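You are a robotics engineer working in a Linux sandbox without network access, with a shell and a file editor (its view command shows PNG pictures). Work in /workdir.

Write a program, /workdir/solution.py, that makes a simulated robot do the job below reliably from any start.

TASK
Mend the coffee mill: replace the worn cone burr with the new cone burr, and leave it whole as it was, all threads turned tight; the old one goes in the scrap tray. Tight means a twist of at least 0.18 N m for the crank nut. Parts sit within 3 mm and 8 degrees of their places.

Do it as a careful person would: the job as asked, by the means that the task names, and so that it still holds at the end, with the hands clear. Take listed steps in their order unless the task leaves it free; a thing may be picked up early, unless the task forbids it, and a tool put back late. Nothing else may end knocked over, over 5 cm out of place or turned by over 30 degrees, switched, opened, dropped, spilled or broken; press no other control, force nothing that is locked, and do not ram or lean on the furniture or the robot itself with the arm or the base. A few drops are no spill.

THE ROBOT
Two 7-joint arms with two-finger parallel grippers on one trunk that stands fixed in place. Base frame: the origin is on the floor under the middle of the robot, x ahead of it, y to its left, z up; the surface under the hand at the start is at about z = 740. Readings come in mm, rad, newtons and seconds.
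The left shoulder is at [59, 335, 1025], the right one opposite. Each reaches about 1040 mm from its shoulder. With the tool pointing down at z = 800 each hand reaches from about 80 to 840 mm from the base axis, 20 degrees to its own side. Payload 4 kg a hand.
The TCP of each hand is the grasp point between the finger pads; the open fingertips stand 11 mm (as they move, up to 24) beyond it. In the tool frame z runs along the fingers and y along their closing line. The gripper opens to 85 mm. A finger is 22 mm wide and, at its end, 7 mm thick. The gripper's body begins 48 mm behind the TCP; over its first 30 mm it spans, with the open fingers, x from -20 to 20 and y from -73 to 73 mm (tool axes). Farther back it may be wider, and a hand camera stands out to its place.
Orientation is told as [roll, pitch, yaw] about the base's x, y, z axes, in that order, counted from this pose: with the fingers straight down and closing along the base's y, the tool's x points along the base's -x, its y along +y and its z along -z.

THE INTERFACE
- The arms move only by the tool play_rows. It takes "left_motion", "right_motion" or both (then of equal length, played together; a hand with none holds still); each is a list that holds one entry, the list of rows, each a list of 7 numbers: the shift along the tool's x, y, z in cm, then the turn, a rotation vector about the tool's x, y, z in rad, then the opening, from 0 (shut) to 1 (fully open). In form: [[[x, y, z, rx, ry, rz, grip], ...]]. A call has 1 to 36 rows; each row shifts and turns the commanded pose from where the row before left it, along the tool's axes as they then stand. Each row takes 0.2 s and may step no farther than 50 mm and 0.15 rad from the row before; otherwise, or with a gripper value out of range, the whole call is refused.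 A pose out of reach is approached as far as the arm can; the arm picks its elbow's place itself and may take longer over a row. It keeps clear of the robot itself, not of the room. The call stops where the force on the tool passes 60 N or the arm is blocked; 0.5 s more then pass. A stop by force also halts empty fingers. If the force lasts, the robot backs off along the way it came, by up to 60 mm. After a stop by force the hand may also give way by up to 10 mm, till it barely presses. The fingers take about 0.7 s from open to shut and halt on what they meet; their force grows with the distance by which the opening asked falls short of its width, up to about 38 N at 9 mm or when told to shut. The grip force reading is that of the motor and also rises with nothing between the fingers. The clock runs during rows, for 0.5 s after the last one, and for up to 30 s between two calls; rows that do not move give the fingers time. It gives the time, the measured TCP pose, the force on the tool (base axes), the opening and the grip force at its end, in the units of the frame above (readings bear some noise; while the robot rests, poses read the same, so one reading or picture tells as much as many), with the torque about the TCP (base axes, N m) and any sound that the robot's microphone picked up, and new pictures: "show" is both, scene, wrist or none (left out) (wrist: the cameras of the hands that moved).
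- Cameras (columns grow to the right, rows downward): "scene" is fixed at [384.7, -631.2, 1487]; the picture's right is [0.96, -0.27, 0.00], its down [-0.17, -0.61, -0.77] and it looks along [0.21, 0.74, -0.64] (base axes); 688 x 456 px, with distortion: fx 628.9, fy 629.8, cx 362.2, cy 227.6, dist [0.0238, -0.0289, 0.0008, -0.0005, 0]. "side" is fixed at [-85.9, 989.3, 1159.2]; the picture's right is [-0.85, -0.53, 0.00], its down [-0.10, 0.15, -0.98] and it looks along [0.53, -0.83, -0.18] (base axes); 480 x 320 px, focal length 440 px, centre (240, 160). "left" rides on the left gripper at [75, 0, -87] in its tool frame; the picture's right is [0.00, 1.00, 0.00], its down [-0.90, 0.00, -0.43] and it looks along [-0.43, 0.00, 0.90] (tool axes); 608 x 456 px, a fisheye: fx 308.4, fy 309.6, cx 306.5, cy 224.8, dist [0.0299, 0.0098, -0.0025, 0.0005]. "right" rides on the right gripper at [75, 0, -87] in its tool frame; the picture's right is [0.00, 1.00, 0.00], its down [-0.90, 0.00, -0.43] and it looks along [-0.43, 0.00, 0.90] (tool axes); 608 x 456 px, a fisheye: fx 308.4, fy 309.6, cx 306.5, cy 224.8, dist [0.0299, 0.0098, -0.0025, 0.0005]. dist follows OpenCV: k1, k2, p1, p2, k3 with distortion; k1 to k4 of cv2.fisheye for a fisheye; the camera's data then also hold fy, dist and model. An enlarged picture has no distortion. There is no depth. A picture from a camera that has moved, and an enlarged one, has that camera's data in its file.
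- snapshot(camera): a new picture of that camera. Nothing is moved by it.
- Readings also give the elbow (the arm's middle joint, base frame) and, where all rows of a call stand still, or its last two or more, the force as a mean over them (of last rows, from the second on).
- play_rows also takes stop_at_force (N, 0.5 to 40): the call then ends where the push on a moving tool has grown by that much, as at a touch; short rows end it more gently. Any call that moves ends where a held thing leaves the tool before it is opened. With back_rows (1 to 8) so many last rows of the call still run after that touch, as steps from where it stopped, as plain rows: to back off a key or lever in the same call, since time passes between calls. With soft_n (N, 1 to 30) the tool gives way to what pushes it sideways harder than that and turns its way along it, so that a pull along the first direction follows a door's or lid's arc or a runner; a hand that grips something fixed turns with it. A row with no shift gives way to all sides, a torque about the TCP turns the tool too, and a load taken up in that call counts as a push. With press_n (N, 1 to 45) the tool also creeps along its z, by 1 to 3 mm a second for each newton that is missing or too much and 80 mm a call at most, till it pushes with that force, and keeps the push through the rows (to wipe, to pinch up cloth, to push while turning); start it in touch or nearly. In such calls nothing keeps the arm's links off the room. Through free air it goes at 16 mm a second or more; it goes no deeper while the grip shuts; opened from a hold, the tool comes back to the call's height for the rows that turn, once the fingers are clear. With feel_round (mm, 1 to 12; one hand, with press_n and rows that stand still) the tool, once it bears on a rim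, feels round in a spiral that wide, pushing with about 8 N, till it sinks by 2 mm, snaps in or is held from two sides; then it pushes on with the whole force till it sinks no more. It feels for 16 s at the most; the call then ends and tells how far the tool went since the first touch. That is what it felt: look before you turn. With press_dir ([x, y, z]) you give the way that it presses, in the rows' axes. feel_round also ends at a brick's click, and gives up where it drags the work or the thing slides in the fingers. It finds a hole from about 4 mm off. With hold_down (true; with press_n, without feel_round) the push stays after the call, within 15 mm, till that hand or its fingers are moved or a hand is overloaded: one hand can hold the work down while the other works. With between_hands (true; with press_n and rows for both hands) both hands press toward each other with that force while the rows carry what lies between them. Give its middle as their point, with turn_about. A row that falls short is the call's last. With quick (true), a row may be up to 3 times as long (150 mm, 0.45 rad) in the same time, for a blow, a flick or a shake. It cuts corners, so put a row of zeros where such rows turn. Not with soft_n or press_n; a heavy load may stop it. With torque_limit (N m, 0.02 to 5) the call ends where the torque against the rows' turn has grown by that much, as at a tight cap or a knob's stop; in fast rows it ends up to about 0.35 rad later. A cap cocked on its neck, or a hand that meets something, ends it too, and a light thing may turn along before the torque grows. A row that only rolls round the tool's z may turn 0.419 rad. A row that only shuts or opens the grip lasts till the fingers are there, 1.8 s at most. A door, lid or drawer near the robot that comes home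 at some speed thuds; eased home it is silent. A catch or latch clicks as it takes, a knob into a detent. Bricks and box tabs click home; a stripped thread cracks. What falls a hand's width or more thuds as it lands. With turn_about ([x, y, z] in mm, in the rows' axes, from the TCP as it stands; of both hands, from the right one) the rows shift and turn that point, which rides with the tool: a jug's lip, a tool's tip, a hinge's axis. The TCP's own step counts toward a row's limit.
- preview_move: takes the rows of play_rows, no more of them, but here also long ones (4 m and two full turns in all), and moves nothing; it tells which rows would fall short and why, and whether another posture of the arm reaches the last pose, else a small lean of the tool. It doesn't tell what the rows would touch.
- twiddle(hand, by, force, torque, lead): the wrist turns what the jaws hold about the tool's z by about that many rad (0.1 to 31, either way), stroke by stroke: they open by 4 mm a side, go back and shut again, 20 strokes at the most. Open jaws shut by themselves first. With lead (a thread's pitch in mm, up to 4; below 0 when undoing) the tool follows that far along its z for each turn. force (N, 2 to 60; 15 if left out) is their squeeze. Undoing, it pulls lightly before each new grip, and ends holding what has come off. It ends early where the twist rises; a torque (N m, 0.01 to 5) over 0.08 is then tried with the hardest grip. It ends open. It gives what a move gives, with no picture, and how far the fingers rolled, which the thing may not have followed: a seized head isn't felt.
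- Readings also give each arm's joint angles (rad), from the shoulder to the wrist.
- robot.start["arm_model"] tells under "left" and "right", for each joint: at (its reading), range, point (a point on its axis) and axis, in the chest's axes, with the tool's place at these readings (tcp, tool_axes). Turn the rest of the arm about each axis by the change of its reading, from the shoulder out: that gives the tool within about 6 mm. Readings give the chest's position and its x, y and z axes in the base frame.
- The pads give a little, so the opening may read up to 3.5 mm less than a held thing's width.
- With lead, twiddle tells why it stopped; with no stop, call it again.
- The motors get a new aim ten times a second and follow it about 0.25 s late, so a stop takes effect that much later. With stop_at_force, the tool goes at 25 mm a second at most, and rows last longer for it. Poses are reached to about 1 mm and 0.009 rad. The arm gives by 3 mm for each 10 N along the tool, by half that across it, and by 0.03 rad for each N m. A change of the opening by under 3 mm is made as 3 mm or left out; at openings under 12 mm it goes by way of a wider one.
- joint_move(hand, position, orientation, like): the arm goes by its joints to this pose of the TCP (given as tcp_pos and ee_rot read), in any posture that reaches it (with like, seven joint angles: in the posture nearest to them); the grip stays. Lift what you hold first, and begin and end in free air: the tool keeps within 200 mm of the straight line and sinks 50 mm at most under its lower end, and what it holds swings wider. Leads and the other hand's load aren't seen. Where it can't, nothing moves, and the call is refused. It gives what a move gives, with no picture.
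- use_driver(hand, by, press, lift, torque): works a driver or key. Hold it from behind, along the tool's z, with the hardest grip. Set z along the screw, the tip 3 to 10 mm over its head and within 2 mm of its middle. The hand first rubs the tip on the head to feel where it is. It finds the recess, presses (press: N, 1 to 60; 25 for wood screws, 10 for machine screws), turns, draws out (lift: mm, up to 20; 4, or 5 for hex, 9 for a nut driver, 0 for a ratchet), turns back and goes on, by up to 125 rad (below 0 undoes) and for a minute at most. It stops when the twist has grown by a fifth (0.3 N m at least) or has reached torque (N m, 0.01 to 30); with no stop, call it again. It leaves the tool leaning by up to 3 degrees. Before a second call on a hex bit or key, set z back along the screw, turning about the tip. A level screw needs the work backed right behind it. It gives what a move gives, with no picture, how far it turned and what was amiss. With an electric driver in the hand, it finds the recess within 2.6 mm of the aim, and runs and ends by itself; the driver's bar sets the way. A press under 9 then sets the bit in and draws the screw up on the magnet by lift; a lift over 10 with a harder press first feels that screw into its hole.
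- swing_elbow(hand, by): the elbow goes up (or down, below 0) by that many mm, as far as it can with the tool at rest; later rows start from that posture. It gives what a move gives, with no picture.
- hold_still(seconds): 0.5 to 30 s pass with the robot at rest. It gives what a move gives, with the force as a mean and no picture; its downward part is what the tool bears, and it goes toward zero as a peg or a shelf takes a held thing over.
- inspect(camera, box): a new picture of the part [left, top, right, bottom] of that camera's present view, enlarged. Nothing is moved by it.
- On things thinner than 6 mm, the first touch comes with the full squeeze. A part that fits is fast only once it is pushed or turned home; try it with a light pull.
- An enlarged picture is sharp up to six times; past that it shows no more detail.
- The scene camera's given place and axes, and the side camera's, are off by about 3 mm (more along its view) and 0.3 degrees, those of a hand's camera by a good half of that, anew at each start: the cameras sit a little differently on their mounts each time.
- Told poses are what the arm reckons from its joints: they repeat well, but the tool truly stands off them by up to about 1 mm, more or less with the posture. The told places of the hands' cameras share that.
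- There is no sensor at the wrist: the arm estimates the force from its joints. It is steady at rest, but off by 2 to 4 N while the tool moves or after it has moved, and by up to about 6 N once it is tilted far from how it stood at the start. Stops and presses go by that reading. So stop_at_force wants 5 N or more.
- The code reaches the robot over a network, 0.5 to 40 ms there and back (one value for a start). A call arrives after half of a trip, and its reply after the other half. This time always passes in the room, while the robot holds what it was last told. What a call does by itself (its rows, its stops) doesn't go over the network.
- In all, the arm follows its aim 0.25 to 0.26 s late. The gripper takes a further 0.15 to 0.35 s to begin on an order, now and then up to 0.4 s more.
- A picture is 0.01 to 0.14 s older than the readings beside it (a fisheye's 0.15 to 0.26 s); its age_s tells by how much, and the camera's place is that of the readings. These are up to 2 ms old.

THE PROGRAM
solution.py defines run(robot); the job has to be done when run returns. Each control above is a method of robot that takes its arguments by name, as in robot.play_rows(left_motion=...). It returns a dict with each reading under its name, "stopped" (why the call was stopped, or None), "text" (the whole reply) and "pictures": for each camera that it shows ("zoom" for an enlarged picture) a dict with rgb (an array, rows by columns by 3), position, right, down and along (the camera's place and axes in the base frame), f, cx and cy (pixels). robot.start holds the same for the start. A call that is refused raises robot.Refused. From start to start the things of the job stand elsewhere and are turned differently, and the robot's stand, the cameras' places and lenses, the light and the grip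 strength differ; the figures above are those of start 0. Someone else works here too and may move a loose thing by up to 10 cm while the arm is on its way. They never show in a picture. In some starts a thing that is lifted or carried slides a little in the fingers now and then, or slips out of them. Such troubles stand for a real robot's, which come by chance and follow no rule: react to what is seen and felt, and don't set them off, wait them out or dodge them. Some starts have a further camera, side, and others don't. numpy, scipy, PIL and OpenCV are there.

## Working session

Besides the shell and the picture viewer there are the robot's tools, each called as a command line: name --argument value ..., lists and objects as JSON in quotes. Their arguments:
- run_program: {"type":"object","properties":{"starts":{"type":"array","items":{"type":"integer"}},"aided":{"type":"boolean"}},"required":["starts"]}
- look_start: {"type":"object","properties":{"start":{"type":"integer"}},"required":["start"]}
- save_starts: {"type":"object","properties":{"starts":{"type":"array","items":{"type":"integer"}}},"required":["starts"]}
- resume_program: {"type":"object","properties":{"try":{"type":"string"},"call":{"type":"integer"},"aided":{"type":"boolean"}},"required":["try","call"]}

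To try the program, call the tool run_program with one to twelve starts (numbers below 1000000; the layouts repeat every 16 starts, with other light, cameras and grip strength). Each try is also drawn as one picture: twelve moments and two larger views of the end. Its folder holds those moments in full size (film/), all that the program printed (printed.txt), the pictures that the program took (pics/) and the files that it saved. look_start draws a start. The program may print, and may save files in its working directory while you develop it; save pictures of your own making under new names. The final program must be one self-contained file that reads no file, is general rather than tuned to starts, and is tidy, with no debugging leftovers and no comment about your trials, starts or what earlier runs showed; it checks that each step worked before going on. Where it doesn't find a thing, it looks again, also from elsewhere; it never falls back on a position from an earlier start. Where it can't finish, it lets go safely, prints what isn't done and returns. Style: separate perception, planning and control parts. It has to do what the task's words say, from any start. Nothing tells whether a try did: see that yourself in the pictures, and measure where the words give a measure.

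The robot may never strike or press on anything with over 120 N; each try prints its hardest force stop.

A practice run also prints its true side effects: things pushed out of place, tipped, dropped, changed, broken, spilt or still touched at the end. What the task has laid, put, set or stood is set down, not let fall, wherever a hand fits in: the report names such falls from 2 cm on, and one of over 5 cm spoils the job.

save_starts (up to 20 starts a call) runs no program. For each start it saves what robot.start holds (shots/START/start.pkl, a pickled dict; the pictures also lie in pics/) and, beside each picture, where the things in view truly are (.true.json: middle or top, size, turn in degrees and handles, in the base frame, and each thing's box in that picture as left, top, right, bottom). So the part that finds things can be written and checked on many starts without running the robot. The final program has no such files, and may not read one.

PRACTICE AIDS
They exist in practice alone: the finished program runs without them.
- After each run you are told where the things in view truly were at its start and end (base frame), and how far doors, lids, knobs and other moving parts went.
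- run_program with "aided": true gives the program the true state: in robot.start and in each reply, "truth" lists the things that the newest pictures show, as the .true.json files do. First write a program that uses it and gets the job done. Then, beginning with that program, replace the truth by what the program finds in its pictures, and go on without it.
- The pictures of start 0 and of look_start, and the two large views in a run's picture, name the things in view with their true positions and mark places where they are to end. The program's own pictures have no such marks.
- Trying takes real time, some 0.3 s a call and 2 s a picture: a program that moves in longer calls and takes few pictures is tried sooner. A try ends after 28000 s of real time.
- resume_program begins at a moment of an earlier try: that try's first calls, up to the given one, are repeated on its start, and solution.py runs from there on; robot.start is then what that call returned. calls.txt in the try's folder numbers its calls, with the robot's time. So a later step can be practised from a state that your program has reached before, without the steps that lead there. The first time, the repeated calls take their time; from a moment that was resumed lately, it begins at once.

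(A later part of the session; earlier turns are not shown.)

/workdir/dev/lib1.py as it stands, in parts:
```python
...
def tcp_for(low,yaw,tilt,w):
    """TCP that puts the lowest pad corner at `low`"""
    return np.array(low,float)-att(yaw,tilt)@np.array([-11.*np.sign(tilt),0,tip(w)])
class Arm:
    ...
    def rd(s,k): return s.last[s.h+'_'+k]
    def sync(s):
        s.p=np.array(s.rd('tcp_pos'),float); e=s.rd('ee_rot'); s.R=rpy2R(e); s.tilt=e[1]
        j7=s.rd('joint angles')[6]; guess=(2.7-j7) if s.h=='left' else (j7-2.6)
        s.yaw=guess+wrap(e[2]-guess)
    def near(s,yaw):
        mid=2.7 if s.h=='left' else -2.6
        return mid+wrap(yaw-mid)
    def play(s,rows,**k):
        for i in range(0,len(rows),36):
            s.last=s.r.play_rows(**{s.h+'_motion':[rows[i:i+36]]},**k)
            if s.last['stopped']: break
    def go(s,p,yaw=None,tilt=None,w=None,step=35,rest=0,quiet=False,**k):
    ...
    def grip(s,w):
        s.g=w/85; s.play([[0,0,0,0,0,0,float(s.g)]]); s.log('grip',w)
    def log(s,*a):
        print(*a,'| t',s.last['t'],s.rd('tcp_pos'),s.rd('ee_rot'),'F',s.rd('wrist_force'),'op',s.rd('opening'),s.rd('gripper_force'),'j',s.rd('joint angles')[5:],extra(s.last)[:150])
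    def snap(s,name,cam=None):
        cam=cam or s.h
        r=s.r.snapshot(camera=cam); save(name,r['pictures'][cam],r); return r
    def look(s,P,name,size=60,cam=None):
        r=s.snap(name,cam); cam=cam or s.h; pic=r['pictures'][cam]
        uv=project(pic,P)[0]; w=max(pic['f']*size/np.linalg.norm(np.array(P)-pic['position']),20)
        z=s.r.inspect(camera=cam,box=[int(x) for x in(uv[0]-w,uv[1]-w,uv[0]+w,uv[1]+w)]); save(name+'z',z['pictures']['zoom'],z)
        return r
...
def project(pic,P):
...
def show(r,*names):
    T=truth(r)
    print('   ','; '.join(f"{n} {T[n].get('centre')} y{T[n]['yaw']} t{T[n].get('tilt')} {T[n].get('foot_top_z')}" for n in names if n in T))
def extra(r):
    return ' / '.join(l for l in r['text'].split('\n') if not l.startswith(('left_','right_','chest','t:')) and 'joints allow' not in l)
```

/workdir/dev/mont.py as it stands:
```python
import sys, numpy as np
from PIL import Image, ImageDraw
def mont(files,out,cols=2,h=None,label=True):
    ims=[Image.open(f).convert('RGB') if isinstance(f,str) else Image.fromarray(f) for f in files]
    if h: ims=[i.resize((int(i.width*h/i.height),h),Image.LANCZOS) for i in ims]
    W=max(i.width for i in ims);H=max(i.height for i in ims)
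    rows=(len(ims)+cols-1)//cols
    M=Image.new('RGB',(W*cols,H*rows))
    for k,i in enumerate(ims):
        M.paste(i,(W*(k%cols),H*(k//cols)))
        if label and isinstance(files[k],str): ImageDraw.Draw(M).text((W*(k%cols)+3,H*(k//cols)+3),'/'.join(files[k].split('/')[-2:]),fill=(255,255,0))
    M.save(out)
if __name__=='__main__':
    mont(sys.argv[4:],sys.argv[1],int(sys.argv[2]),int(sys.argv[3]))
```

View /workdir/dev/m1.png

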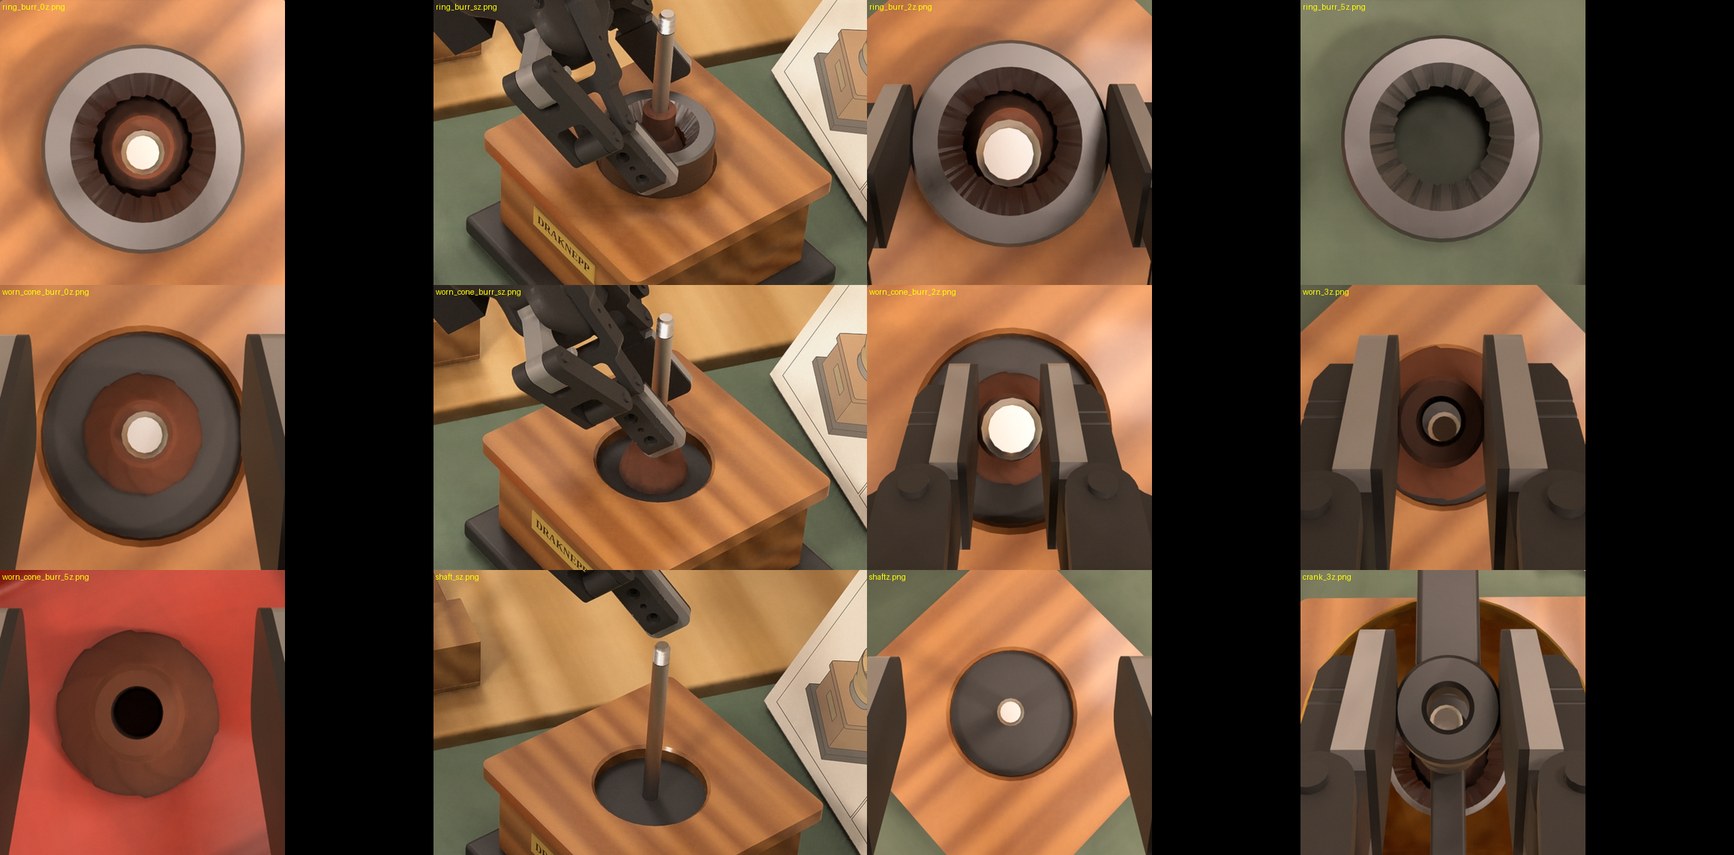

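```bash
cd /workdir; cat > dev/geo.py <<'E'
import sys; sys.path.insert(0,'dev')
from lib1 import *
from scipy.optimize import minimize
from scipy.ndimage import map_coordinates, gaussian_filter
from scipy.signal import find_peaks
def load(f): return pickle.load(open(f,'rb'))
def polar(pic,c,rs,na=180):
    a=np.linspace(0,2*np.pi,na,endpoint=False)
    P=np.stack([c[0]+rs[:,None]*np.cos(a),c[1]+rs[:,None]*np.sin(a),np.full((len(rs),na),c[2])],-1)
    uv=project(pic,P.reshape(-1,3)).astype(np.float32).reshape(len(rs),na,2)
    return cv2.remap(pic['f32'],uv[...,0],uv[...,1],cv2.INTER_LINEAR)
def prof(pic,c,rs):
    I=polar(pic,c,rs); g=np.linalg.norm(np.gradient(I,axis=0),axis=-1)/(rs[1]-rs[0])
    return np.sqrt(g).mean(1)**2
def study(f,c,r0,r1,rmax):
    pic=load(f); pic['f32']=cv2.GaussianBlur(pic['rgb'].astype(np.float32),(0,0),0.8)
    rs=np.arange(r0,r1,0.05)
    best=min(((-prof(pic,[c[0]+dx,c[1]+dy,c[2]],rs[::2]).max(),dx,dy) for dx in np.arange(-3,3.1,.25) for dy in np.arange(-3,3.1,.25)))
    x0=np.array([c[0]+best[1],c[1]+best[2]])
    o=minimize(lambda x:-prof(pic,[*x,c[2]],rs).max(),x0,method='Nelder-Mead',options=dict(initial_simplex=x0+np.array([[0,0],[.1,0],[0,.1]])))
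    rs=np.arange(1,rmax,0.02); p=prof(pic,[*o.x,c[2]],rs); k,_=find_peaks(p,prominence=p.max()*0.06)
    print(f.split('/')[-1],'c',np.round(o.x,2),'z',c[2],'cam',pic['position'],'peaks',[(round(float(rs[i]),2),int(p[i])) for i in k])
if __name__=='__main__':
    d='runs/008_start0/'
    study(d+'ring_burr_0z.pkl',[678,29,834],19,22,32); study(d+'ring_burr_1z.pkl',[678,29,834],19,22,32); study(d+'ring_burr_5z.pkl',[512,-100,768],19,22,32)
    study(d+'shaftz.pkl',[678,29,904],2.5,3.5,6); study(d+'worn_cone_burr_0z.pkl',[678,29,904],2.5,3.5,6);study(d+'worn_cone_burr_1z.pkl',[678,29,904],2.5,3.5,6);study(d+'ring_burr_1z.pkl',[678,29,904],2.5,3.5,6)
    study(d+'shaftz.pkl',[678,29,814],27,32,35); study(d+'worn_cone_burr_0z.pkl',[678,29,814],27,32,35); study(d+'worn_cone_burr_1z.pkl',[678,29,814],27,32,35)
    study(d+'mill_hopper_0z.pkl',[678,29,864],43,47,50);study(d+'mill_hopper_1z.pkl',[678,29,864],43,47,50);study(d+'mill_hopper_5z.pkl',[402,-170,778],43,47,50)
    study(d+'mill_hopper_5z.pkl',[402,-170,798],8.5,11,14); study(d+'mill_hopper_5z.pkl',[402,-170,748],19,26,30)
    study(d+'worn_cone_burr_5z.pkl',[518,54,784],4,5,20)
    study(d+'crank_5z.pkl',[400,-20,750],10,12,14)
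    study('runs/002_start0/d_burrz.pkl',[634,-106,780],4,5,10)
E
python3 dev/geo.py
```

```text
ring_burr_0z.pkl c [675.95  30.07] z 834 cam [ 679.4   27.2 1049.8] peaks [(4.4, 71), (8.52, 110), (13.5, 83), (20.02, 461), (26.88, 340), (27.92, 163)]
ring_burr_1z.pkl c [676.25  29.59] z 834 cam [679.1  27.4 959.9] peaks [(8.68, 94), (13.12, 68), (20.04, 440), (26.92, 322), (27.84, 178)]
ring_burr_5z.pkl c [510.29 -99.43] z 768 cam [ 512.1 -101.3  923.8] peaks [(13.34, 55), (20.02, 338), (26.9, 372), (27.86, 174)]
shaftz.pkl c [676.22  29.87] z 904 cam [ 676.1   28.1 1070.4] peaks [(3.02, 517), (4.0, 307)]
worn_cone_burr_0z.pkl c [676.1   29.84] z 904 cam [ 677.4   29.4 1053.9] peaks [(3.02, 743), (3.98, 403)]
worn_cone_burr_1z.pkl c [676.47  29.38] z 904 cam [677.2  29.2 974.8] peaks [(3.04, 1269), (3.96, 624)]
ring_burr_1z.pkl c [676.32  29.18] z 904 cam [679.1  27.4 959.9] peaks [(3.06, 1427), (3.98, 509)]
shaftz.pkl c [676.07  30.41] z 814 cam [ 676.1   28.1 1070.4] peaks [(4.46, 123), (4.96, 125), (5.92, 78), (28.3, 171), (29.96, 131)]
worn_cone_burr_0z.pkl c [675.94  30.34] z 814 cam [ 677.4   29.4 1053.9] peaks [(4.34, 69), (5.44, 89), (8.16, 20), (9.24, 29), (16.38, 48), (27.52, 55), (28.28, 183), (29.96, 179)]
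worn_cone_burr_1z.pkl c [676.29  29.91] z 814 cam [677.2  29.2 974.8] peaks [(6.28, 62), (7.5, 94), (8.34, 89), (9.78, 49), (16.28, 51), (27.24, 29), (28.22, 80), (30.0, 90)]
mill_hopper_0z.pkl c [675.67  30.44] z 864 cam [ 676.7   29.9 1059.8] peaks [(3.4, 91), (4.42, 184), (5.44, 93), (11.44, 49), (17.74, 69), (19.44, 58), (45.1, 96)]
mill_hopper_1z.pkl c [676.02  29.72] z 864 cam [ 676.    30.3 1009.8] peaks [(3.7, 106), (4.9, 146), (5.9, 70), (6.9, 66), (10.82, 56), (16.54, 125), (18.26, 70), (44.94, 113), (45.66, 73)]
mill_hopper_5z.pkl c [ 400.49 -169.08] z 778 cam [ 400.7 -170.2  954.4] peaks [(4.44, 102), (6.6, 120), (10.42, 96), (11.28, 86), (18.94, 131), (32.7, 12), (44.64, 35), (45.56, 65)]
mill_hopper_5z.pkl c [ 400.56 -169.26] z 798 cam [ 400.7 -170.2  954.4] peaks [(3.94, 120), (5.88, 139), (9.24, 112), (9.96, 99)]
mill_hopper_5z.pkl c [ 400.4 -168.9] z 748 cam [ 400.7 -170.2  954.4] peaks [(5.22, 84), (7.72, 102), (12.2, 81), (13.18, 71), (22.18, 113)]
worn_cone_burr_5z.pkl c [516.07  55.36] z 784 cam [516.3  53.8 942.9] peaks [(4.36, 444), (7.02, 47), (13.66, 112)]
crank_5z.pkl c [399.76 -18.29] z 750 cam [397.9 -16.9 922.3] peaks [(4.18, 33), (5.38, 110), (10.24, 95), (10.98, 97)]
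d_burrz.pkl c [ 632.48 -106.4 ] z 780 cam [ 528.1 -112.4  894.8] peaks [(4.24, 763), (6.88, 311)]
```

```bash
cd /workdir; cat > dev/vis1.py <<'E'
from scipy.optimize import least_squares
def plan_view(pic,c,half,res,img=None):
    n=int(round(half/res)); g=np.arange(-n,n+1)*res
    P=np.stack(np.broadcast_arrays(c[0]+g[None,:],c[1]+g[:,None],c[2]),-1)
    uv=project(pic,P.reshape(-1,3)).astype(np.float32).reshape(2*n+1,2*n+1,2)
    px=np.linalg.norm(uv[n,n+1]-uv[n,n])
    im=pic['rgb'].astype(np.float32)
    if px>1.2: im=cv2.GaussianBlur(im,(0,0),px*0.4)
    return cv2.remap(im,uv[...,0],uv[...,1],cv2.INTER_LINEAR,borderMode=cv2.BORDER_REPLICATE)
def ring_search(pic,rings,c,reach,res):
    tot=0
    for r,h in rings:
        k=int(np.ceil(r/res))+2; m=int(round(reach/res))
        I=cv2.GaussianBlur(plan_view(pic,[c[0],c[1],c[2]+h],(k+m)*res,res),(0,0),0.8)
        gx,gy=cv2.Sobel(I,cv2.CV_32F,1,0)/8,cv2.Sobel(I,cv2.CV_32F,0,1)/8
        xx,yy,xy=(gx*gx).sum(-1),(gy*gy).sum(-1),(gx*gy).sum(-1); t=xx+yy+3.0**2
        y,x=np.mgrid[-k:k+1,-k:k+1]; w=np.exp(-0.5*((np.hypot(x,y)-r/res)/0.6)**2); w/=w.sum(); a=2*np.arctan2(y,x)
        s=cv2.matchTemplate((xx-yy)/t,(w*np.cos(a)).astype(np.float32),cv2.TM_CCORR)+cv2.matchTemplate(2*xy/t,(w*np.sin(a)).astype(np.float32),cv2.TM_CCORR)
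        tot=tot+s/len(rings)
    j,i=np.unravel_index(tot.argmax(),tot.shape)
    return np.array([c[0]+(i-m)*res,c[1]+(j-m)*res,c[2]]),float(tot.max())
def ring_fit(pic,rings,c,free_z=False,na=120):
    im=cv2.GaussianBlur(pic['rgb'].astype(np.float32),(0,0),1.0); c=np.array(c,float)
    a=np.linspace(0,2*np.pi,na,endpoint=False); nrm=np.stack([np.cos(a),np.sin(a),0*a],-1)
    N=np.concatenate([nrm]*len(rings)); L=np.concatenate([nrm*r+UP*h for r,h in rings])
    for win in(0.45,0.3):
        s=np.linspace(-win,win,25)
        uv=project(pic,(c+L[:,None]+N[:,None]*s[None,:,None]).reshape(-1,3)).astype(np.float32).reshape(len(L),-1,2)
        g=np.linalg.norm(np.gradient(cv2.remap(im,uv[...,0],uv[...,1],cv2.INTER_LINEAR),axis=1),axis=-1)
        k=g.argmax(1); ok=(k>0)&(k<24); E=c+L+N*s[k][:,None]; ray=E-pic['position']
        def res(x):
            cc=np.array([x[0],x[1],x[2] if free_z else c[2]]); Q=cc+L
            hit=pic['position']+ray*((Q[:,2]-pic['position'][2])/ray[:,2])[:,None]
            return (np.linalg.norm((hit-cc)[:,:2],axis=1)-np.linalg.norm(L[:,:2],axis=1))[ok]
        o=least_squares(res,c[:3 if free_z else 2],loss='cauchy',f_scale=0.08); c[:len(o.x)]=o.x
    return c,float((np.abs(o.fun)<0.15).sum()/len(L))
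SHAFT=[(3.02,0),(3.98,-1)]; CONE=[(4.33,40),(7.0,40)]; RING=[(20.02,28),(26.9,28),(27.9,27.2)]
HOPPER=[(5.88,58),(9.24,58),(10,57.3),(45,39.5)]; CRANK=[(5.38,10),(10.24,10),(11,9.3)]
def measure(a,rings,c,name,size,reach=5,free_z=False):
    top=np.array(c,float)+UP*rings[0][1]
    a.look(top,name,size); pic=pickle.load(open(name+'z.pkl','rb'))
    c1,s=ring_search(pic,rings,c,reach,0.25); c2,q=ring_fit(pic,rings,c1,free_z)
    print('  meas',name,np.round(c2,2),round(s,2),round(q,2)); return c2
E
cat > dev/e6.py <<'E'
def run(robot):
    a=Arm(robot,'left'); m=np.array([678,29.]); yaw=a.yaw
    def at(xy,z,w,yaw,tilt=LEAN): return tcp_for([xy[0],xy[1],z],yaw,tilt,w)
    a.go(at(m,930,16,yaw),yaw,LEAN,rest=3)
    S=measure(a,SHAFT,[*m,904],'shaft',20)
    c=np.array([634,-106.]); y2=a.near(np.pi-0.1)
    a.go(at(c,930,16,y2),y2); a.go(at(c,800,16,y2),w=32,rest=3)
    measure(a,CONE,[*c,740],'new0',25)
    a.go(at(c,768,16,y2),step=8,stop_at_force=8); a.grip(0)
    measure(a,CONE,[*c,740],'new1',25,free_z=True)
    a.go(a.p+UP*180); a.go(at(m,938,16,yaw),yaw,rest=3)
    C=measure(a,CONE,[*m,910],'held',25,free_z=True); off=C-np.array(a.rd('tcp_pos'))
    for k,d in enumerate([(0,0),(0.8,0),(1.3,0),(0,1.3),(-1.8,0),(0,-2.5)]):
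        P=S+np.array([*d,0])-off
        a.go(P+UP*6,step=3,rest=2,quiet=True); r=a.snap('x'); show(r,'cone burr','coffee mill')
        a.go(P-UP*12,step=2,stop_at_force=7); print(d,'foot',np.round(np.array(a.rd('tcp_pos'))+off-S,2))
        r=a.look([*m,940],f'ins{k}',25); show(r,'cone burr','coffee mill')
        a.go(P+UP*6,step=3,quiet=True)
    a.go(P+UP*1,step=3,quiet=True)
    a.play([[0,0,0,0,0,0,0]]*3,press_n=8,feel_round=4,press_dir=[float(x) for x in a.R.T@-UP]); a.log('feel'); print(extra(a.last)); a.sync()
    r=a.look([*m,940],f'feel',25); show(r,'cone burr','coffee mill')
E
cat dev/lib1.py dev/vis1.py dev/e6.py > solution.py; tail -3 runs/008_start0/calls.txt
```

```text
148 373.6 s inspect
149 373.8 s snapshot
150 374.0 s inspect
```

resume_program --try "runs/008_start0" --call 146 --aided true

```text
start 0: the program ran to its end; ended at 434 s after 55 calls; force stops 0; side effects: cm cone is still touched; picture: runs/009_start0/film.png
truly, at the start (base frame, mm): coffee mill middle [678.0, 29.0, 822.0], turned -72.0 degrees; cone burr middle [634.0, -106.0, 760.0], turned 164.0 degrees; ring burr middle [678.0, 29.0, 820.0], turned -72.0 degrees; mill hopper middle [678.0, 29.0, 855.0], turned -72.0 degrees; mill crank middle [691.0, -11.0, 903.0], turned -72.0 degrees; crank nut middle [678.0, 29.0, 903.0], turned -72.0 degrees; worn cone burr middle [678.0, 29.0, 826.0], turned -72.0 degrees; scrap tray top [516.0, 54.0, 744.0], turned -90.0 degrees; valve needle middle [611.0, 231.0, 798.0], turned -90.0 degrees; tower shelf middle [421.0, 324.0, 760.0], turned -90.0 degrees; upper post middle [611.0, 278.0, 811.0], turned -90.0 degrees; piston seal middle [531.0, -221.0, 744.0], turned -90.0 degrees; dome nut middle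 [341.0, 284.0, 749.0], turned -90.0 degrees; tower shelf middle [511.0, 324.0, 760.0], turned -90.0 degrees; upper post middle [611.0, 324.0, 811.0], turned -90.0 degrees; shelf rest middle [466.0, 324.0, 747.0], turned -90.0 degrees
truly, at the end (base frame, mm): coffee mill middle [678.0, 29.0, 822.0], turned -72.0 degrees; cone burr middle [678.0, 28.0, 844.0], turned 134.0 degrees; ring burr middle [512.0, -100.0, 754.0], turned -72.0 degrees; mill hopper middle [402.0, -170.0, 769.0], turned -71.0 degrees; mill crank middle [413.0, -60.0, 759.0], turned -72.0 degrees; crank nut middle [400.0, 100.0, 749.0], turned 15.0 degrees; worn cone burr middle [518.0, 54.0, 764.0], turned -72.0 degrees; scrap tray top [516.0, 54.0, 744.0], turned -90.0 degrees; scrap tray middle [516.0, 54.0, 750.0], turned -90.0 degrees; valve needle middle [611.0, 231.0, 798.0], turned -90.0 degrees; mill leaflet middle [892.0, -66.0, 873.0], turned -90.0 degrees; upper post middle [611.0, 278.0, 811.0], turned -90.0 degrees; piston middle [716.0, -221.0, 804.0], turned -90.0 degrees; spacer ring middle [621.0, -221.0, 744.0], turned -90.0 degrees; peg board middle [611.0, 324.0, 757.0], turned -90.0 degrees; upper post middle [611.0, 324.0, 811.0], turned -90.0 degrees
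burr [678.0, 29.0, 912.0] y144.0 t0 [892.0, 932.0]; coffee mill [678.0, 29.0, 822.0] y-72.0 t0 [740.0, 904.0]
    cone burr [678.0, 28.0, 929.0] y144.0 t0 [909.0, 949.0]; coffee mill [678.0, 29.0, 822.0] y-72.0 t0 [740.0, 904.0]
go [673.1  31.2 945.8] | t 396.9 [673.4, 31.2, 945.8] [0.005, 0.663, 2.693] F [2.0, 0.6, -0.9] op 15.7 37.8 j [0.309, 0.361] 
(0.8, 0) foot [ 1.070e+00  1.000e-02 -1.204e+01]
    cone burr [678.0, 29.0, 911.0] y144.0 t0 [891.0, 931.0]; coffee mill [678.0, 29.0, 822.0] y-72.0 t0 [740.0, 904.0]
    cone burr [678.0, 28.0, 930.0] y144.0 t0 [910.0, 950.0]; coffee mill [678.0, 29.0, 822.0] y-72.0 t0 [740.0, 904.0]
go [673.6  31.2 945.8] | t 402.6 [673.5, 31.3, 948.0] [0.005, 0.663, 2.691] F [0.1, 1.3, 1.9] op 15.7 37.5 j [0.312, 0.356] 
(1.3, 0) foot [ 1.17  0.11 -9.84]
    cone burr [678.0, 29.0, 913.0] y144.0 t0 [893.0, 933.0]; coffee mill [678.0, 29.0, 822.0] y-72.0 t0 [740.0, 904.0]
    cone burr [677.0, 30.0, 930.0] y144.0 t0 [910.0, 950.0]; coffee mill [678.0, 29.0, 822.0] y-72.0 t0 [740.0, 904.0]
go [672.3  32.5 945.8] | t 408.3 [672.5, 31.8, 946.7] [0.005, 0.665, 2.692] F [0.3, -0.6, -0.8] op 15.7 37.8 j [0.305, 0.358] 
(0, 1.3) foot [  0.17   0.61 -11.14]
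    cone burr [678.0, 29.0, 912.0] y143.0 t1 [892.0, 932.0]; coffee mill [678.0, 29.0, 822.0] y-72.0 t0 [740.0, 904.0]
    cone burr [675.0, 28.0, 930.0] y143.0 t1 [910.0, 950.0]; coffee mill [678.0, 29.0, 822.0] y-72.0 t0 [740.0, 904.0]
go [670.5  31.2 945.8] | t 414.0 [670.7, 31.3, 947.0] [0.002, 0.665, 2.689] F [3.6, 0.9, -0.5] op 14.7 38.0 j [0.305, 0.386] 
(-1.8, 0) foot [ -1.63   0.11 -10.84]
    cone burr [677.0, 29.0, 912.0] y135.0 t4 [891.0, 934.0]; coffee mill [678.0, 29.0, 822.0] y-72.0 t0 [740.0, 904.0]
    cone burr [678.0, 26.0, 929.0] y135.0 t4 [908.0, 951.0]; coffee mill [678.0, 29.0, 822.0] y-72.0 t0 [740.0, 904.0]
go [672.3  28.7 945.8] | t 419.5 [672.8, 28.5, 959.3] [0.005, 0.669, 2.693] F [1.1, 1.0, 0.3] op 14.7 37.6 j [0.339, 0.363] stopped in row 7 (left hand): the force on the tool changed by as much as was asked; the commanded pose now lies on the row's line, as far along as th
(0, -2.5) foot [ 0.47 -2.69  1.46]
    cone burr [679.0, 26.0, 925.0] y134.0 t3 [903.0, 946.0]; coffee mill [678.0, 29.0, 822.0] y-72.0 t0 [740.0, 904.0]
feel | t 434.3 [673.0, 30.3, 878.9] [-0.007, 0.653, 2.688] F [4.3, 4.1, -0.5] op 14.7 37.9 j [0.15, 0.415] 

    cone burr [678.0, 28.0, 844.0] y134.0 t1 [824.0, 864.0]; coffee mill [678.0, 29.0, 822.0] y-72.0 t0 [740.0, 904.0]
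```

```bash
cd /workdir/runs/009_start0; head -16 printed.txt | cut -c1-170; python3 ../../dev/mont.py /workdir/dev/m1.png 4 330 new0z.png new1z.png heldz.png ins0z.png ins3z.png ins4z.png ins5z.png feelz.png
```

```text
go [672.6  31.6 955.7] | t 374.8 [672.6, 31.1, 955.7] [-0.003, 0.656, 2.691] F [2.6, 0.3, -1.0] op 49.9 0.0 j [0.344, 0.323] 
  meas shaft [675.95  29.84 904.  ] 0.97 1.0
go [ 628.  -105.4  955.7] | t 376.7 [628.0, -104.9, 956.0] [-0.004, 0.66, 3.037] F [1.3, 1.5, -0.1] op 49.9 0.0 j [0.632, -0.48] 
go [ 628.  -105.4  825.7] | t 378.6 [627.9, -106.0, 825.7] [-0.002, 0.66, 3.035] F [1.2, 0.8, -1.5] op 32.0 0.0 j [0.367, -0.476] 
  meas new0 [ 630.92 -105.28  740.  ] 1.0 1.0
go [ 628.  -105.4  793.7] | t 381.6 [627.5, -105.9, 794.8] [-0.002, 0.66, 3.035] F [1.2, 0.5, 0.8] op 32.0 0.1 j [0.311, -0.485] 
grip 0 | t 382.9 [627.5, -105.9, 794.8] [-0.002, 0.66, 3.035] F [1.4, 0.6, 0.9] op 15.7 37.8 j [0.311, -0.485] 
  meas new1 [ 631.09 -105.44  741.11] 0.98 1.0
go [ 628.  -105.4  973.7] | t 385.1 [626.9, -105.1, 974.0] [-0.004, 0.658, 3.033] F [1.3, 0.5, -1.4] op 15.7 37.6 j [0.681, -0.461] 
go [672.6  31.6 963.7] | t 387.2 [672.3, 31.1, 964.4] [0.003, 0.665, 2.691] F [2.0, -0.2, -1.0] op 15.7 37.6 j [0.356, 0.347] 
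  meas held [675.92  29.75 910.56] 0.85 0.99
    cone burr [678.0, 28.0, 930.0] y144.0 t0 [909.0, 950.0]; coffee mill [678.0, 29.0, 822.0] y-72.0 t0 [740.0, 904.0]
go [672.3  31.2 945.8] | t 391.2 [672.7, 31.0, 946.5] [0.003, 0.663, 2.691] F [1.6, 0.2, -0.7] op 15.7 37.5 j [0.309, 0.365] 
(0, 0) foot [  0.37  -0.19 -11.34]
    cone burr [678.0, 29.0, 912.0] y144.0 t0 [892.0, 932.0]; coffee mill [678.0, 29.0, 822.0] y-72.0 t0 [740.0, 904.0]
    cone burr [678.0, 28.0, 929.0] y144.0 t0 [909.0, 949.0]; coffee mill [678.0, 29.0, 822.0] y-72.0 t0 [740.0, 904.0]
```

View /workdir/dev/m1.png

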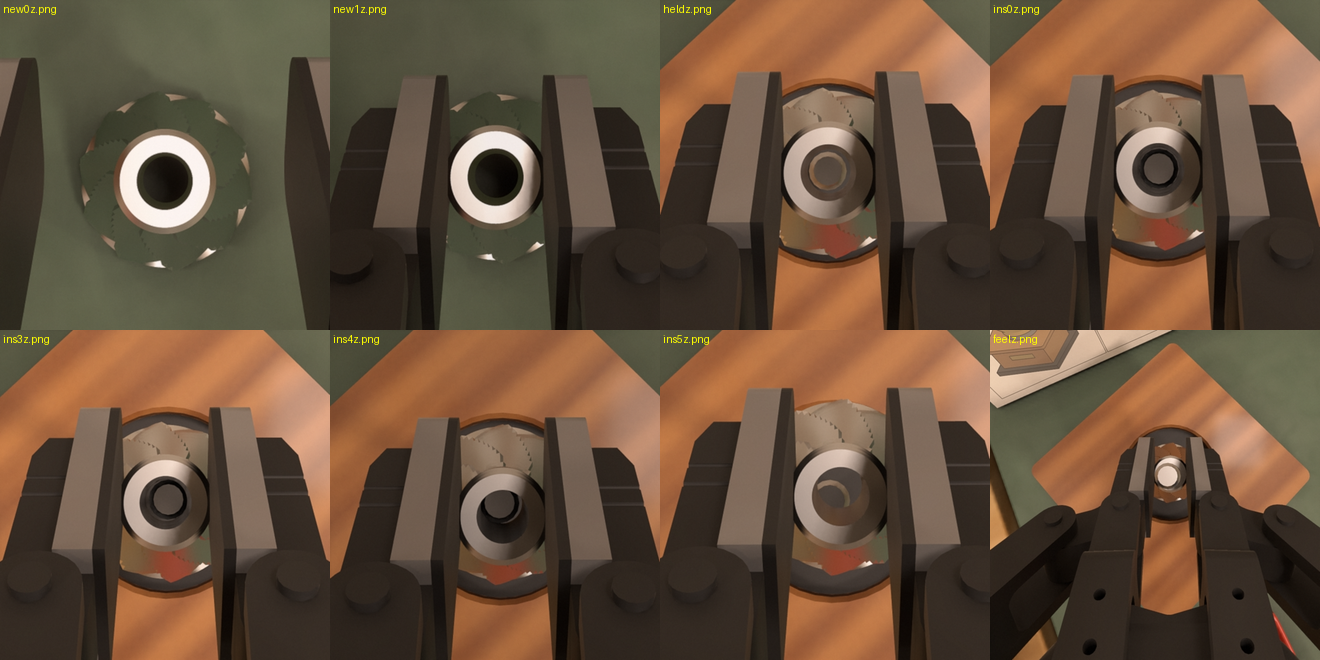

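```bash
cd /workdir; cat > dev/e7.py <<'E'
NUT=[(12.8,15)]
def run(robot):
    a=Arm(robot,'left'); m=np.array([678,29.]); yaw=a.near(np.pi-0.45); S=np.array([675.95,29.84,904])
    def at(xy,z,w,yaw,tilt=LEAN): return tcp_for([xy[0],xy[1],z],yaw,tilt,w)
    a.go(a.p-UP*22,step=2,stop_at_force=7); show(a.snap('x'),'cone burr'); a.grip(32); a.go(a.p+UP*120,yaw,LEAN)
    for name,rings,xy,hg,w,seat,y,size in [('ring burr',RING,[512,-100],16,56,806,yaw,40),('mill hopper',HOPPER,[402,-170],42,20,826,yaw,55),('mill crank',CRANK,[400,-20],2,22,884,a.near(np.radians(108)),25)]:
        n=name[5:]
        a.go(at(xy,960,w,y),y); a.go(at(xy,770+hg,w,y),w=w+16,rest=3)
        c=measure(a,rings,[*xy,740],n+'0',size)
        a.go(at(c,740+hg,w,y),step=8,stop_at_force=8); a.grip(0)
        a.go(at(c,930+hg,w,y)); a.go(at(S,912+hg,w,y),rest=3)
        C=measure(a,rings,[*S[:2],912],n+'1',size,free_z=True); off=C-np.array(a.rd('tcp_pos')); show(a.snap('x'),name)
        a.go(S-off+UP*3,step=3,quiet=True)
        a.go([*(S-off)[:2],seat-4-off[2]],step=4,stop_at_force=7); print('foot',np.round(np.array(a.rd('tcp_pos'))+off-[*S[:2],seat],2)); show(a.snap('x'),name)
        a.grip(w+16); a.go(at(S,930,w,y),rest=3); show(a.snap('x'),name,'coffee mill')
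        measure(a,rings,[*S[:2],seat],n+'2',size,free_z=True)
        a.go(at(S,960,w,y))
    xy=[400,100]
    a.go(at(xy,960,26,yaw),yaw); a.go(at(xy,780,26,yaw),w=42,rest=3)
    c=measure(a,NUT,[*xy,740],'nut0',25)
    a.go([400,100,820],yaw,0,rest=3); a.look([400,100,750],'nut1',25)
    a.go([400,100,765.5],step=8,stop_at_force=8); a.grip(0); a.look([400,100,750],'nut2',25)
    a.go([400,100,950]); a.go([678,29,940],rest=3); a.look([678,29,920],'nut3',25); show(a.snap('x'),'crank nut')
    a.go([678,29,915],step=2,stop_at_force=6); show(a.snap('x'),'crank nut'); a.look([678,29,905],'nut4',40,'scene')
    for k in range(3):
        a.last=robot.twiddle(hand='left',by=31 if k else 3.1,force=15,lead=1.25,torque=0.25); a.sync(); a.log('tw'); print(extra(a.last))
        show(a.snap('x'),'crank nut','mill crank','coffee mill','mill hopper')
E
cat dev/lib1.py dev/vis1.py dev/e7.py > solution.py; grep -n play runs/009_start0/calls.txt | tail -1
```

```text
199:199 434.3 s play_rows
```

resume_program --try "runs/009_start0" --call 199 --aided true

```text
start 0: the program ran to its end; ended at 542 s after 90 calls; force stops 0; side effects: none; picture: runs/010_start0/film.png
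truly, at the start (base frame, mm): coffee mill middle [678.0, 29.0, 822.0], turned -72.0 degrees; cone burr middle [634.0, -106.0, 760.0], turned 164.0 degrees; ring burr middle [678.0, 29.0, 820.0], turned -72.0 degrees; mill hopper middle [678.0, 29.0, 855.0], turned -72.0 degrees; mill crank middle [691.0, -11.0, 903.0], turned -72.0 degrees; crank nut middle [678.0, 29.0, 903.0], turned -72.0 degrees; worn cone burr middle [678.0, 29.0, 826.0], turned -72.0 degrees; scrap tray top [516.0, 54.0, 744.0], turned -90.0 degrees; valve needle middle [611.0, 231.0, 798.0], turned -90.0 degrees; tower shelf middle [421.0, 324.0, 760.0], turned -90.0 degrees; upper post middle [611.0, 278.0, 811.0], turned -90.0 degrees; piston seal middle [531.0, -221.0, 744.0], turned -90.0 degrees; dome nut middle [341.0, 284.0, 749.0], turned -90.0 degrees; tower shelf middle [511.0, 324.0, 760.0], turned -90.0 degrees; upper post middle [611.0, 324.0, 811.0], turned -90.0 degrees; shelf rest middle [466.0, 324.0, 747.0], turned -90.0 degrees
truly, at the end (base frame, mm): coffee mill middle [678.0, 29.0, 822.0], turned -72.0 degrees; cone burr middle [678.0, 28.0, 826.0], turned 133.0 degrees; ring burr middle [677.0, 28.0, 820.0], turned -72.0 degrees; mill hopper middle [678.0, 28.0, 855.0], turned -71.0 degrees; mill crank middle [739.0, -165.0, 753.0], turned 145.0 degrees; crank nut middle [400.0, 100.0, 749.0], turned 15.0 degrees; worn cone burr middle [518.0, 54.0, 764.0], turned -72.0 degrees; scrap tray top [516.0, 54.0, 744.0], turned -90.0 degrees; valve needle middle [611.0, 231.0, 798.0], turned -90.0 degrees; scrap tray middle [516.0, 54.0, 750.0], turned -90.0 degrees; mill leaflet middle [892.0, -66.0, 873.0], turned -90.0 degrees; upper post middle [611.0, 278.0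, 811.0], turned -90.0 degrees; piston middle [716.0, -221.0, 804.0], turned -90.0 degrees; spacer ring middle [621.0, -221.0, 744.0], turned -90.0 degrees; upper post middle [611.0, 324.0, 811.0], turned -90.0 degrees; peg board middle [611.0, 324.0, 757.0], turned -90.0 degrees
20.] | t 521.9 [400.4, 99.7, 871.8] [0.0, -0.008, 2.697] F [0.6, -2.0, -1.3] op 41.9 0.1 j [1.447, -1.19] 
go [400.  100.  765.5] | t 525.0 [400.4, 100.2, 817.0] [0.0, -0.01, 2.697] F [1.3, -0.2, -2.0] op 41.9 0.1 j [1.374, -1.246] 
grip 0 | t 526.8 [400.3, 100.4, 816.8] [0.0, -0.008, 2.697] F [1.3, -0.2, -2.0] op 0.0 30.8 j [1.374, -1.246] 
go [400. 100. 950.] | t 529.1 [401.4, 99.5, 1001.5] [0.001, -0.008, 2.697] F [3.1, -0.1, -0.1] op 0.0 30.5 j [1.672, -1.065] 
go [678.  29. 940.] | t 531.8 [671.6, 31.7, 988.5] [-0.003, -0.005, 2.695] F [0.8, -0.1, 0.4] op 0.0 30.5 j [1.939, -0.03] left hand out of reach, approached as far as the arm can: row 9 (row 9: joint 4 at its end (1 is at the shoulder); short by 8.0 mm and 0.0 rad)
    crank nut [400.0, 100.0, 749.0] y15.0 t0 [740.0, 759.0]
go [678.  29. 915.] | t 535.5 [671.7, 31.1, 964.0] [-0.003, -0.007, 2.696] F [0.0, -1.2, 2.1] op 0.0 30.3 j [1.871, -0.188] 
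    crank nut [400.0, 100.0, 749.0] y15.0 t0 [740.0, 759.0]
tw | t 538.0 [671.7, 30.9, 964.2] [-0.003, -0.005, 2.695] F [0.1, -1.1, 2.1] op 0.0 30.7 j [1.871, -0.187] fingers rolled: 0.0 / strokes: 0 / stopped: the jaws are shut, and hold nothing
fingers rolled: 0.0 / strokes: 0 / stopped: the jaws are shut, and hold nothing
    crank nut [400.0, 100.0, 749.0] y15.0 t0 [740.0, 759.0]; mill crank [739.0, -165.0, 753.0] y145.0 t77 [734.0, 772.0]; coffee mill [678.0, 29.0, 822.0] y-72.0 t0 [740.0, 904.0]; mill hopper [678.0, 28.0, 855.0] y-71.0 t0 [826.0, 884.0]
tw | t 540.2 [671.7, 30.9, 964.2] [-0.003, -0.005, 2.695] F [0.1, -1.1, 2.0] op 0.0 30.2 j [1.871, -0.187] fingers rolled: 0.0 / strokes: 0 / stopped: the jaws are shut, and hold nothing
fingers rolled: 0.0 / strokes: 0 / stopped: the jaws are shut, and hold nothing
    crank nut [400.0, 100.0, 749.0] y15.0 t0 [740.0, 759.0]; mill crank [739.0, -165.0, 753.0] y145.0 t77 [734.0, 772.0]; coffee mill [678.0, 29.0, 822.0] y-72.0 t0 [740.0, 904.0]; mill hopper [678.0, 28.0, 855.0] y-71.0 t0 [826.0, 884.0]
tw | t 542.4 [671.7, 30.9, 964.2] [-0.003, -0.005, 2.695] F [0.1, -1.0, 2.1] op 0.0 30.2 j [1.871, -0.187] fingers rolled: 0.0 / strokes: 0 / stopped: the jaws are shut, and hold nothing
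fingers rolled: 0.0 / strokes: 0 / stopped: the jaws are shut, and hold nothing
    crank nut [400.0, 100.0, 749.0] y15.0 t0 [740.0, 759.0]; mill crank [739.0, -165.0, 753.0] y145.0 t77 [734.0, 772.0]; coffee mill [678.0, 29.0, 822.0] y-72.0 t0 [740.0, 904.0]; mill hopper [678.0, 28.0, 855.0] y-71.0 t0 [826.0, 884.0]
```

```bash
cd /workdir/runs/010_start0; head -52 printed.txt | cut -c1-200; grep -n -c . calls.txt
```

```text
go [673.   30.3 856.9] | t 437.0 [673.0, 30.5, 861.0] [0.002, 0.658, 2.688] F [0.4, 5.4, 3.7] op 14.7 37.9 j [0.093, 0.438] 
    cone burr [678.0, 28.0, 826.0] y133.0 t1 [806.0, 847.0]
grip 32 | t 438.9 [673.0, 30.5, 861.0] [0.002, 0.658, 2.688] F [0.8, 0.9, -1.2] op 32.0 0.0 j [0.093, 0.438] 
go [673.   30.3 976.9] | t 440.2 [671.4, 29.6, 976.9] [0.002, 0.656, 2.687] F [0.7, 1.5, -0.4] op 32.0 0.0 j [0.405, 0.319] 
go [509.3 -98.7 981.9] | t 442.0 [507.9, -98.6, 982.2] [0.0, 0.658, 2.688] F [0.8, 0.6, -0.5] op 32.0 0.0 j [0.377, -0.223] 
go [509.3 -98.7 807.9] | t 444.1 [507.5, -99.8, 808.1] [0.0, 0.658, 2.688] F [1.3, 0.5, -0.3] op 72.0 0.1 j [-0.087, -0.211] 
  meas burr0 [510.48 -99.58 740.  ] 0.95 0.82
go [507.7 -98.3 777.9] | t 446.3 [505.9, -99.2, 778.0] [0.0, 0.658, 2.688] F [2.9, 0.2, -1.1] op 72.0 0.1 j [-0.159, -0.223] 
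grip 0 | t 447.9 [505.9, -99.6, 778.5] [0.0, 0.656, 2.689] F [3.3, 1.1, -0.3] op 56.0 37.6 j [-0.155, -0.223] 
go [507.7 -98.3 967.9] | t 449.6 [505.6, -98.5, 968.5] [-0.002, 0.655, 2.688] F [2.1, 0.5, -3.3] op 56.0 37.6 j [0.347, -0.185] 
go [673.2  31.2 949.9] | t 452.1 [672.6, 29.5, 949.1] [0.0, 0.656, 2.69] F [2.1, 0.4, -3.3] op 56.0 37.3 j [0.326, 0.298] 
  meas burr1 [676.49  27.96 910.57] 0.87 0.99
    ring burr [678.0, 27.0, 925.0] y-72.0 t0 [911.0, 939.0]
go [672.1  31.4 840.5] | t 459.9 [671.4, 30.7, 844.9] [-0.002, 0.656, 2.69] F [3.8, 1.5, -1.9] op 56.0 37.2 j [0.047, 0.356] stopped in row 27 (left hand): the force on the tool changed by as much as 
foot [-0.66 -0.68  0.37]
    ring burr [677.0, 28.0, 820.0] y-72.0 t0 [806.0, 834.0]
grip 72 | t 461.1 [671.0, 29.2, 844.8] [-0.002, 0.656, 2.69] F [3.3, 1.1, 0.6] op 72.3 0.0 j [0.047, 0.354] 
go [673.2  31.2 951.9] | t 463.1 [673.0, 30.7, 951.9] [0.007, 0.665, 2.695] F [2.0, 0.5, 0.4] op 72.3 0.0 j [0.312, 0.286] 
    ring burr [677.0, 28.0, 820.0] y-72.0 t0 [806.0, 834.0]; coffee mill [678.0, 29.0, 822.0] y-72.0 t0 [740.0, 904.0]
  meas burr2 [675.22  29.53 805.74] 0.97 0.94
go [673.2  31.2 981.9] | t 464.4 [672.4, 31.4, 981.3] [0.007, 0.663, 2.695] F [2.2, 0.8, 0.7] op 72.3 0.1 j [0.394, 0.26] 
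go [ 396.6 -167.4  985.6] | t 467.0 [396.3, -167.0, 987.0] [0.005, 0.668, 2.696] F [1.2, 0.0, 0.7] op 72.3 0.0 j [0.466, -0.578] 
go [ 396.6 -167.4  837.6] | t 469.1 [395.9, -167.8, 838.5] [0.005, 0.667, 2.695] F [2.2, 0.7, 0.1] op 36.5 0.0 j [0.089, -0.607] 
  meas hopper0 [ 400.35 -169.18  740.  ] 0.82 0.78
go [ 395.  -166.6  807.6] | t 471.3 [394.0, -167.2, 808.0] [0.005, 0.667, 2.695] F [1.1, 0.2, -0.1] op 36.5 0.0 j [0.021, -0.621] 
grip 0 | t 472.6 [394.0, -167.2, 808.1] [0.005, 0.667, 2.695] F [1.1, -0.3, 0.0] op 19.2 37.6 j [0.021, -0.62] 
go [ 395.  -166.6  997.6] | t 474.4 [393.7, -165.5, 998.0] [0.005, 0.663, 2.693] F [2.0, 0.0, -2.6] op 19.2 37.6 j [0.501, -0.579] 
go [670.6  32.4 979.6] | t 477.5 [670.2, 31.7, 980.3] [0.007, 0.663, 2.695] F [0.8, -0.4, -1.2] op 19.2 37.9 j [0.393, 0.286] 
  meas hopper1 [676.46  29.04 912.09] 0.76 0.68
    mill hopper [678.0, 28.0, 941.0] y-71.0 t0 [912.0, 970.0]
go [669.7  32.5 890.2] | t 483.9 [670.0, 31.7, 894.2] [0.005, 0.667, 2.695] F [2.1, 4.3, 4.2] op 19.2 38.1 j [0.15, 0.353] 
foot [ 0.31 -0.8  -0.01]
    mill hopper [678.0, 28.0, 855.0] y-71.0 t0 [826.0, 884.0]
grip 36 | t 486.1 [669.9, 31.7, 894.2] [0.005, 0.667, 2.695] F [2.1, 2.3, 0.1] op 35.8 0.0 j [0.15, 0.353] 
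go [670.6  32.4 955.6] | t 487.6 [670.6, 31.6, 955.1] [0.005, 0.667, 2.693] F [0.9, 0.4, 0.3] op 35.8 0.1 j [0.314, 0.298] 
    mill hopper [678.0, 28.0, 855.0] y-71.0 t0 [826.0, 884.0]; coffee mill [678.0, 29.0, 822.0] y-72.0 t0 [740.0, 904.0]
  meas hopper2 [676.31  29.29 826.54] 0.7 0.75
go [670.6  32.4 985.6] | t 489.3 [670.4, 31.4, 985.5] [0.005, 0.665, 2.693] F [2.4, 0.7, -2.5] op 35.8 0.0 j [0.401, 0.269] 
go [398.2 -14.4 985.5] | t 491.4 [397.3, -14.0, 984.6] [-0.009, 0.665, 1.878] F [1.0, 0.2, 0.3] op 35.8 0.1 j [0.384, 1.229] 
go [398.2 -14.4 797.5] | t 493.7 [397.8, -16.1, 796.5] [-0.005, 0.665, 1.878] F [2.0, -1.1, 1.3] op 38.7 0.0 j [-0.375, 1.457] 
  meas crank0 [399.81 -18.23 740.  ] 0.9 0.99
go [398.  -12.6 767.5] | t 495.9 [397.6, -13.6, 767.0] [-0.005, 0.665, 1.878] F [1.5, -0.4, 0.5] op 38.7 0.1 j [-0.454, 1.454] 
grip 0 | t 497.2 [397.5, -13.6, 767.0] [-0.005, 0.665, 1.878] F [1.4, -0.1, 0.6] op 22.1 38.0 j [-0.454, 1.456] 
go [398.  -12.6 957.5] | t 499.1 [397.6, -13.1, 956.6] [-0.006, 0.663, 1.876] F [1.7, 0.9, 2.2] op 22.1 38.2 j [0.286, 1.325] 
go [674.1  35.4 939.5] | t 502.0 [674.1, 34.2, 938.5] [-0.006, 0.663, 1.878] F [2.8, 0.3, -0.2] op 22.1 38.0 j [0.77, 1.293] 
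  meas crank1 [675.71  28.92 911.79] 0.87 0.94
    mill crank [689.0, -13.0, 931.0] y-72.0 t0 [911.0, 950.0]
go [674.3  35.1 906.7] | t 504.8 [674.3, 32.3, 930.7] [-0.002, 0.668, 1.88] F [1.9, 0.1, 1.2] op 22.1 37.6 j [0.752, 1.304] stopped in row 4 (left hand): the force on the tool changed by as much as wa
foot [-0.04 -2.82 19.99]
    mill crank [689.0, -16.0, 917.0] y-72.0 t8 [890.0, 943.0]
grip 38 | t 506.5 [674.5, 33.6, 930.9] [0.0, 0.668, 1.88] F [1.4, -0.1, 1.0] op 38.1 0.1 j [0.756, 1.306] heard: thud
go [674.1  35.4 955.5] | t 507.8 [673.9, 36.5, 956.0] [0.004, 0.656, 1.89] F [1.9, -0.3, 0.8] op 38.1 0.0 j [0.815, 1.255] 
289
```

```bash
cd /workdir/runs/010_start0; sed -n 53,60p printed.txt | cut -c1-400; grep -n -E " (49[0-9]|500)\.[0-9] s" calls.txt | tr '\n' ';'
```

```text
    mill crank [739.0, -165.0, 753.0] y145.0 t77 [734.0, 772.0]; coffee mill [678.0, 29.0, 822.0] y-72.0 t0 [740.0, 904.0]
  meas crank2 [677.59  30.24 889.87] 0.4 0.57
go [674.1  35.4 985.5] | t 509.1 [674.0, 37.1, 985.6] [0.003, 0.655, 1.892] F [1.3, -0.7, -0.9] op 38.1 0.0 j [0.881, 1.211] 
go [394.8 102.5 985.3] | t 513.1 [394.6, 103.1, 986.7] [0.004, 0.66, 2.692] F [2.9, 0.3, -0.2] op 38.1 0.0 j [0.239, -0.925] 
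go [394.8 102.5 805.3] | t 519.2 [395.6, 102.3, 857.0] [-0.005, 0.651, 2.691] F [1.5, -0.3, -0.5] op 41.9 0.0 j [1.389, -2.063] left hand out of reach, approached as far as the arm can: row 5 (row 5: joint 4 at its end (1 is at the shoulder); short by 21.0 mm and 0.0 rad)
  meas nut0 [398.07 101.07 740.  ] 0.8 0.6
go [400. 100. 820.] | t 521.9 [400.4, 99.7, 871.8] [0.0, -0.008, 2.697] F [0.6, -2.0, -1.3] op 41.9 0.1 j [1.447, -1.19] 
go [400.  100.  765.5] | t 525.0 [400.4, 100.2, 817.0] [0.0, -0.01, 2.697] F [1.3, -0.2, -2.0] op 41.9 0.1 j [1.374, -1.246] 
244:244 491.4 s play_rows;245:245 493.7 s play_rows;246:246 493.8 s snapshot;247:247 493.9 s inspect;248:248 495.9 s play_rows;249:249 497.2 s play_rows;250:250 499.1 s play_rows;
```

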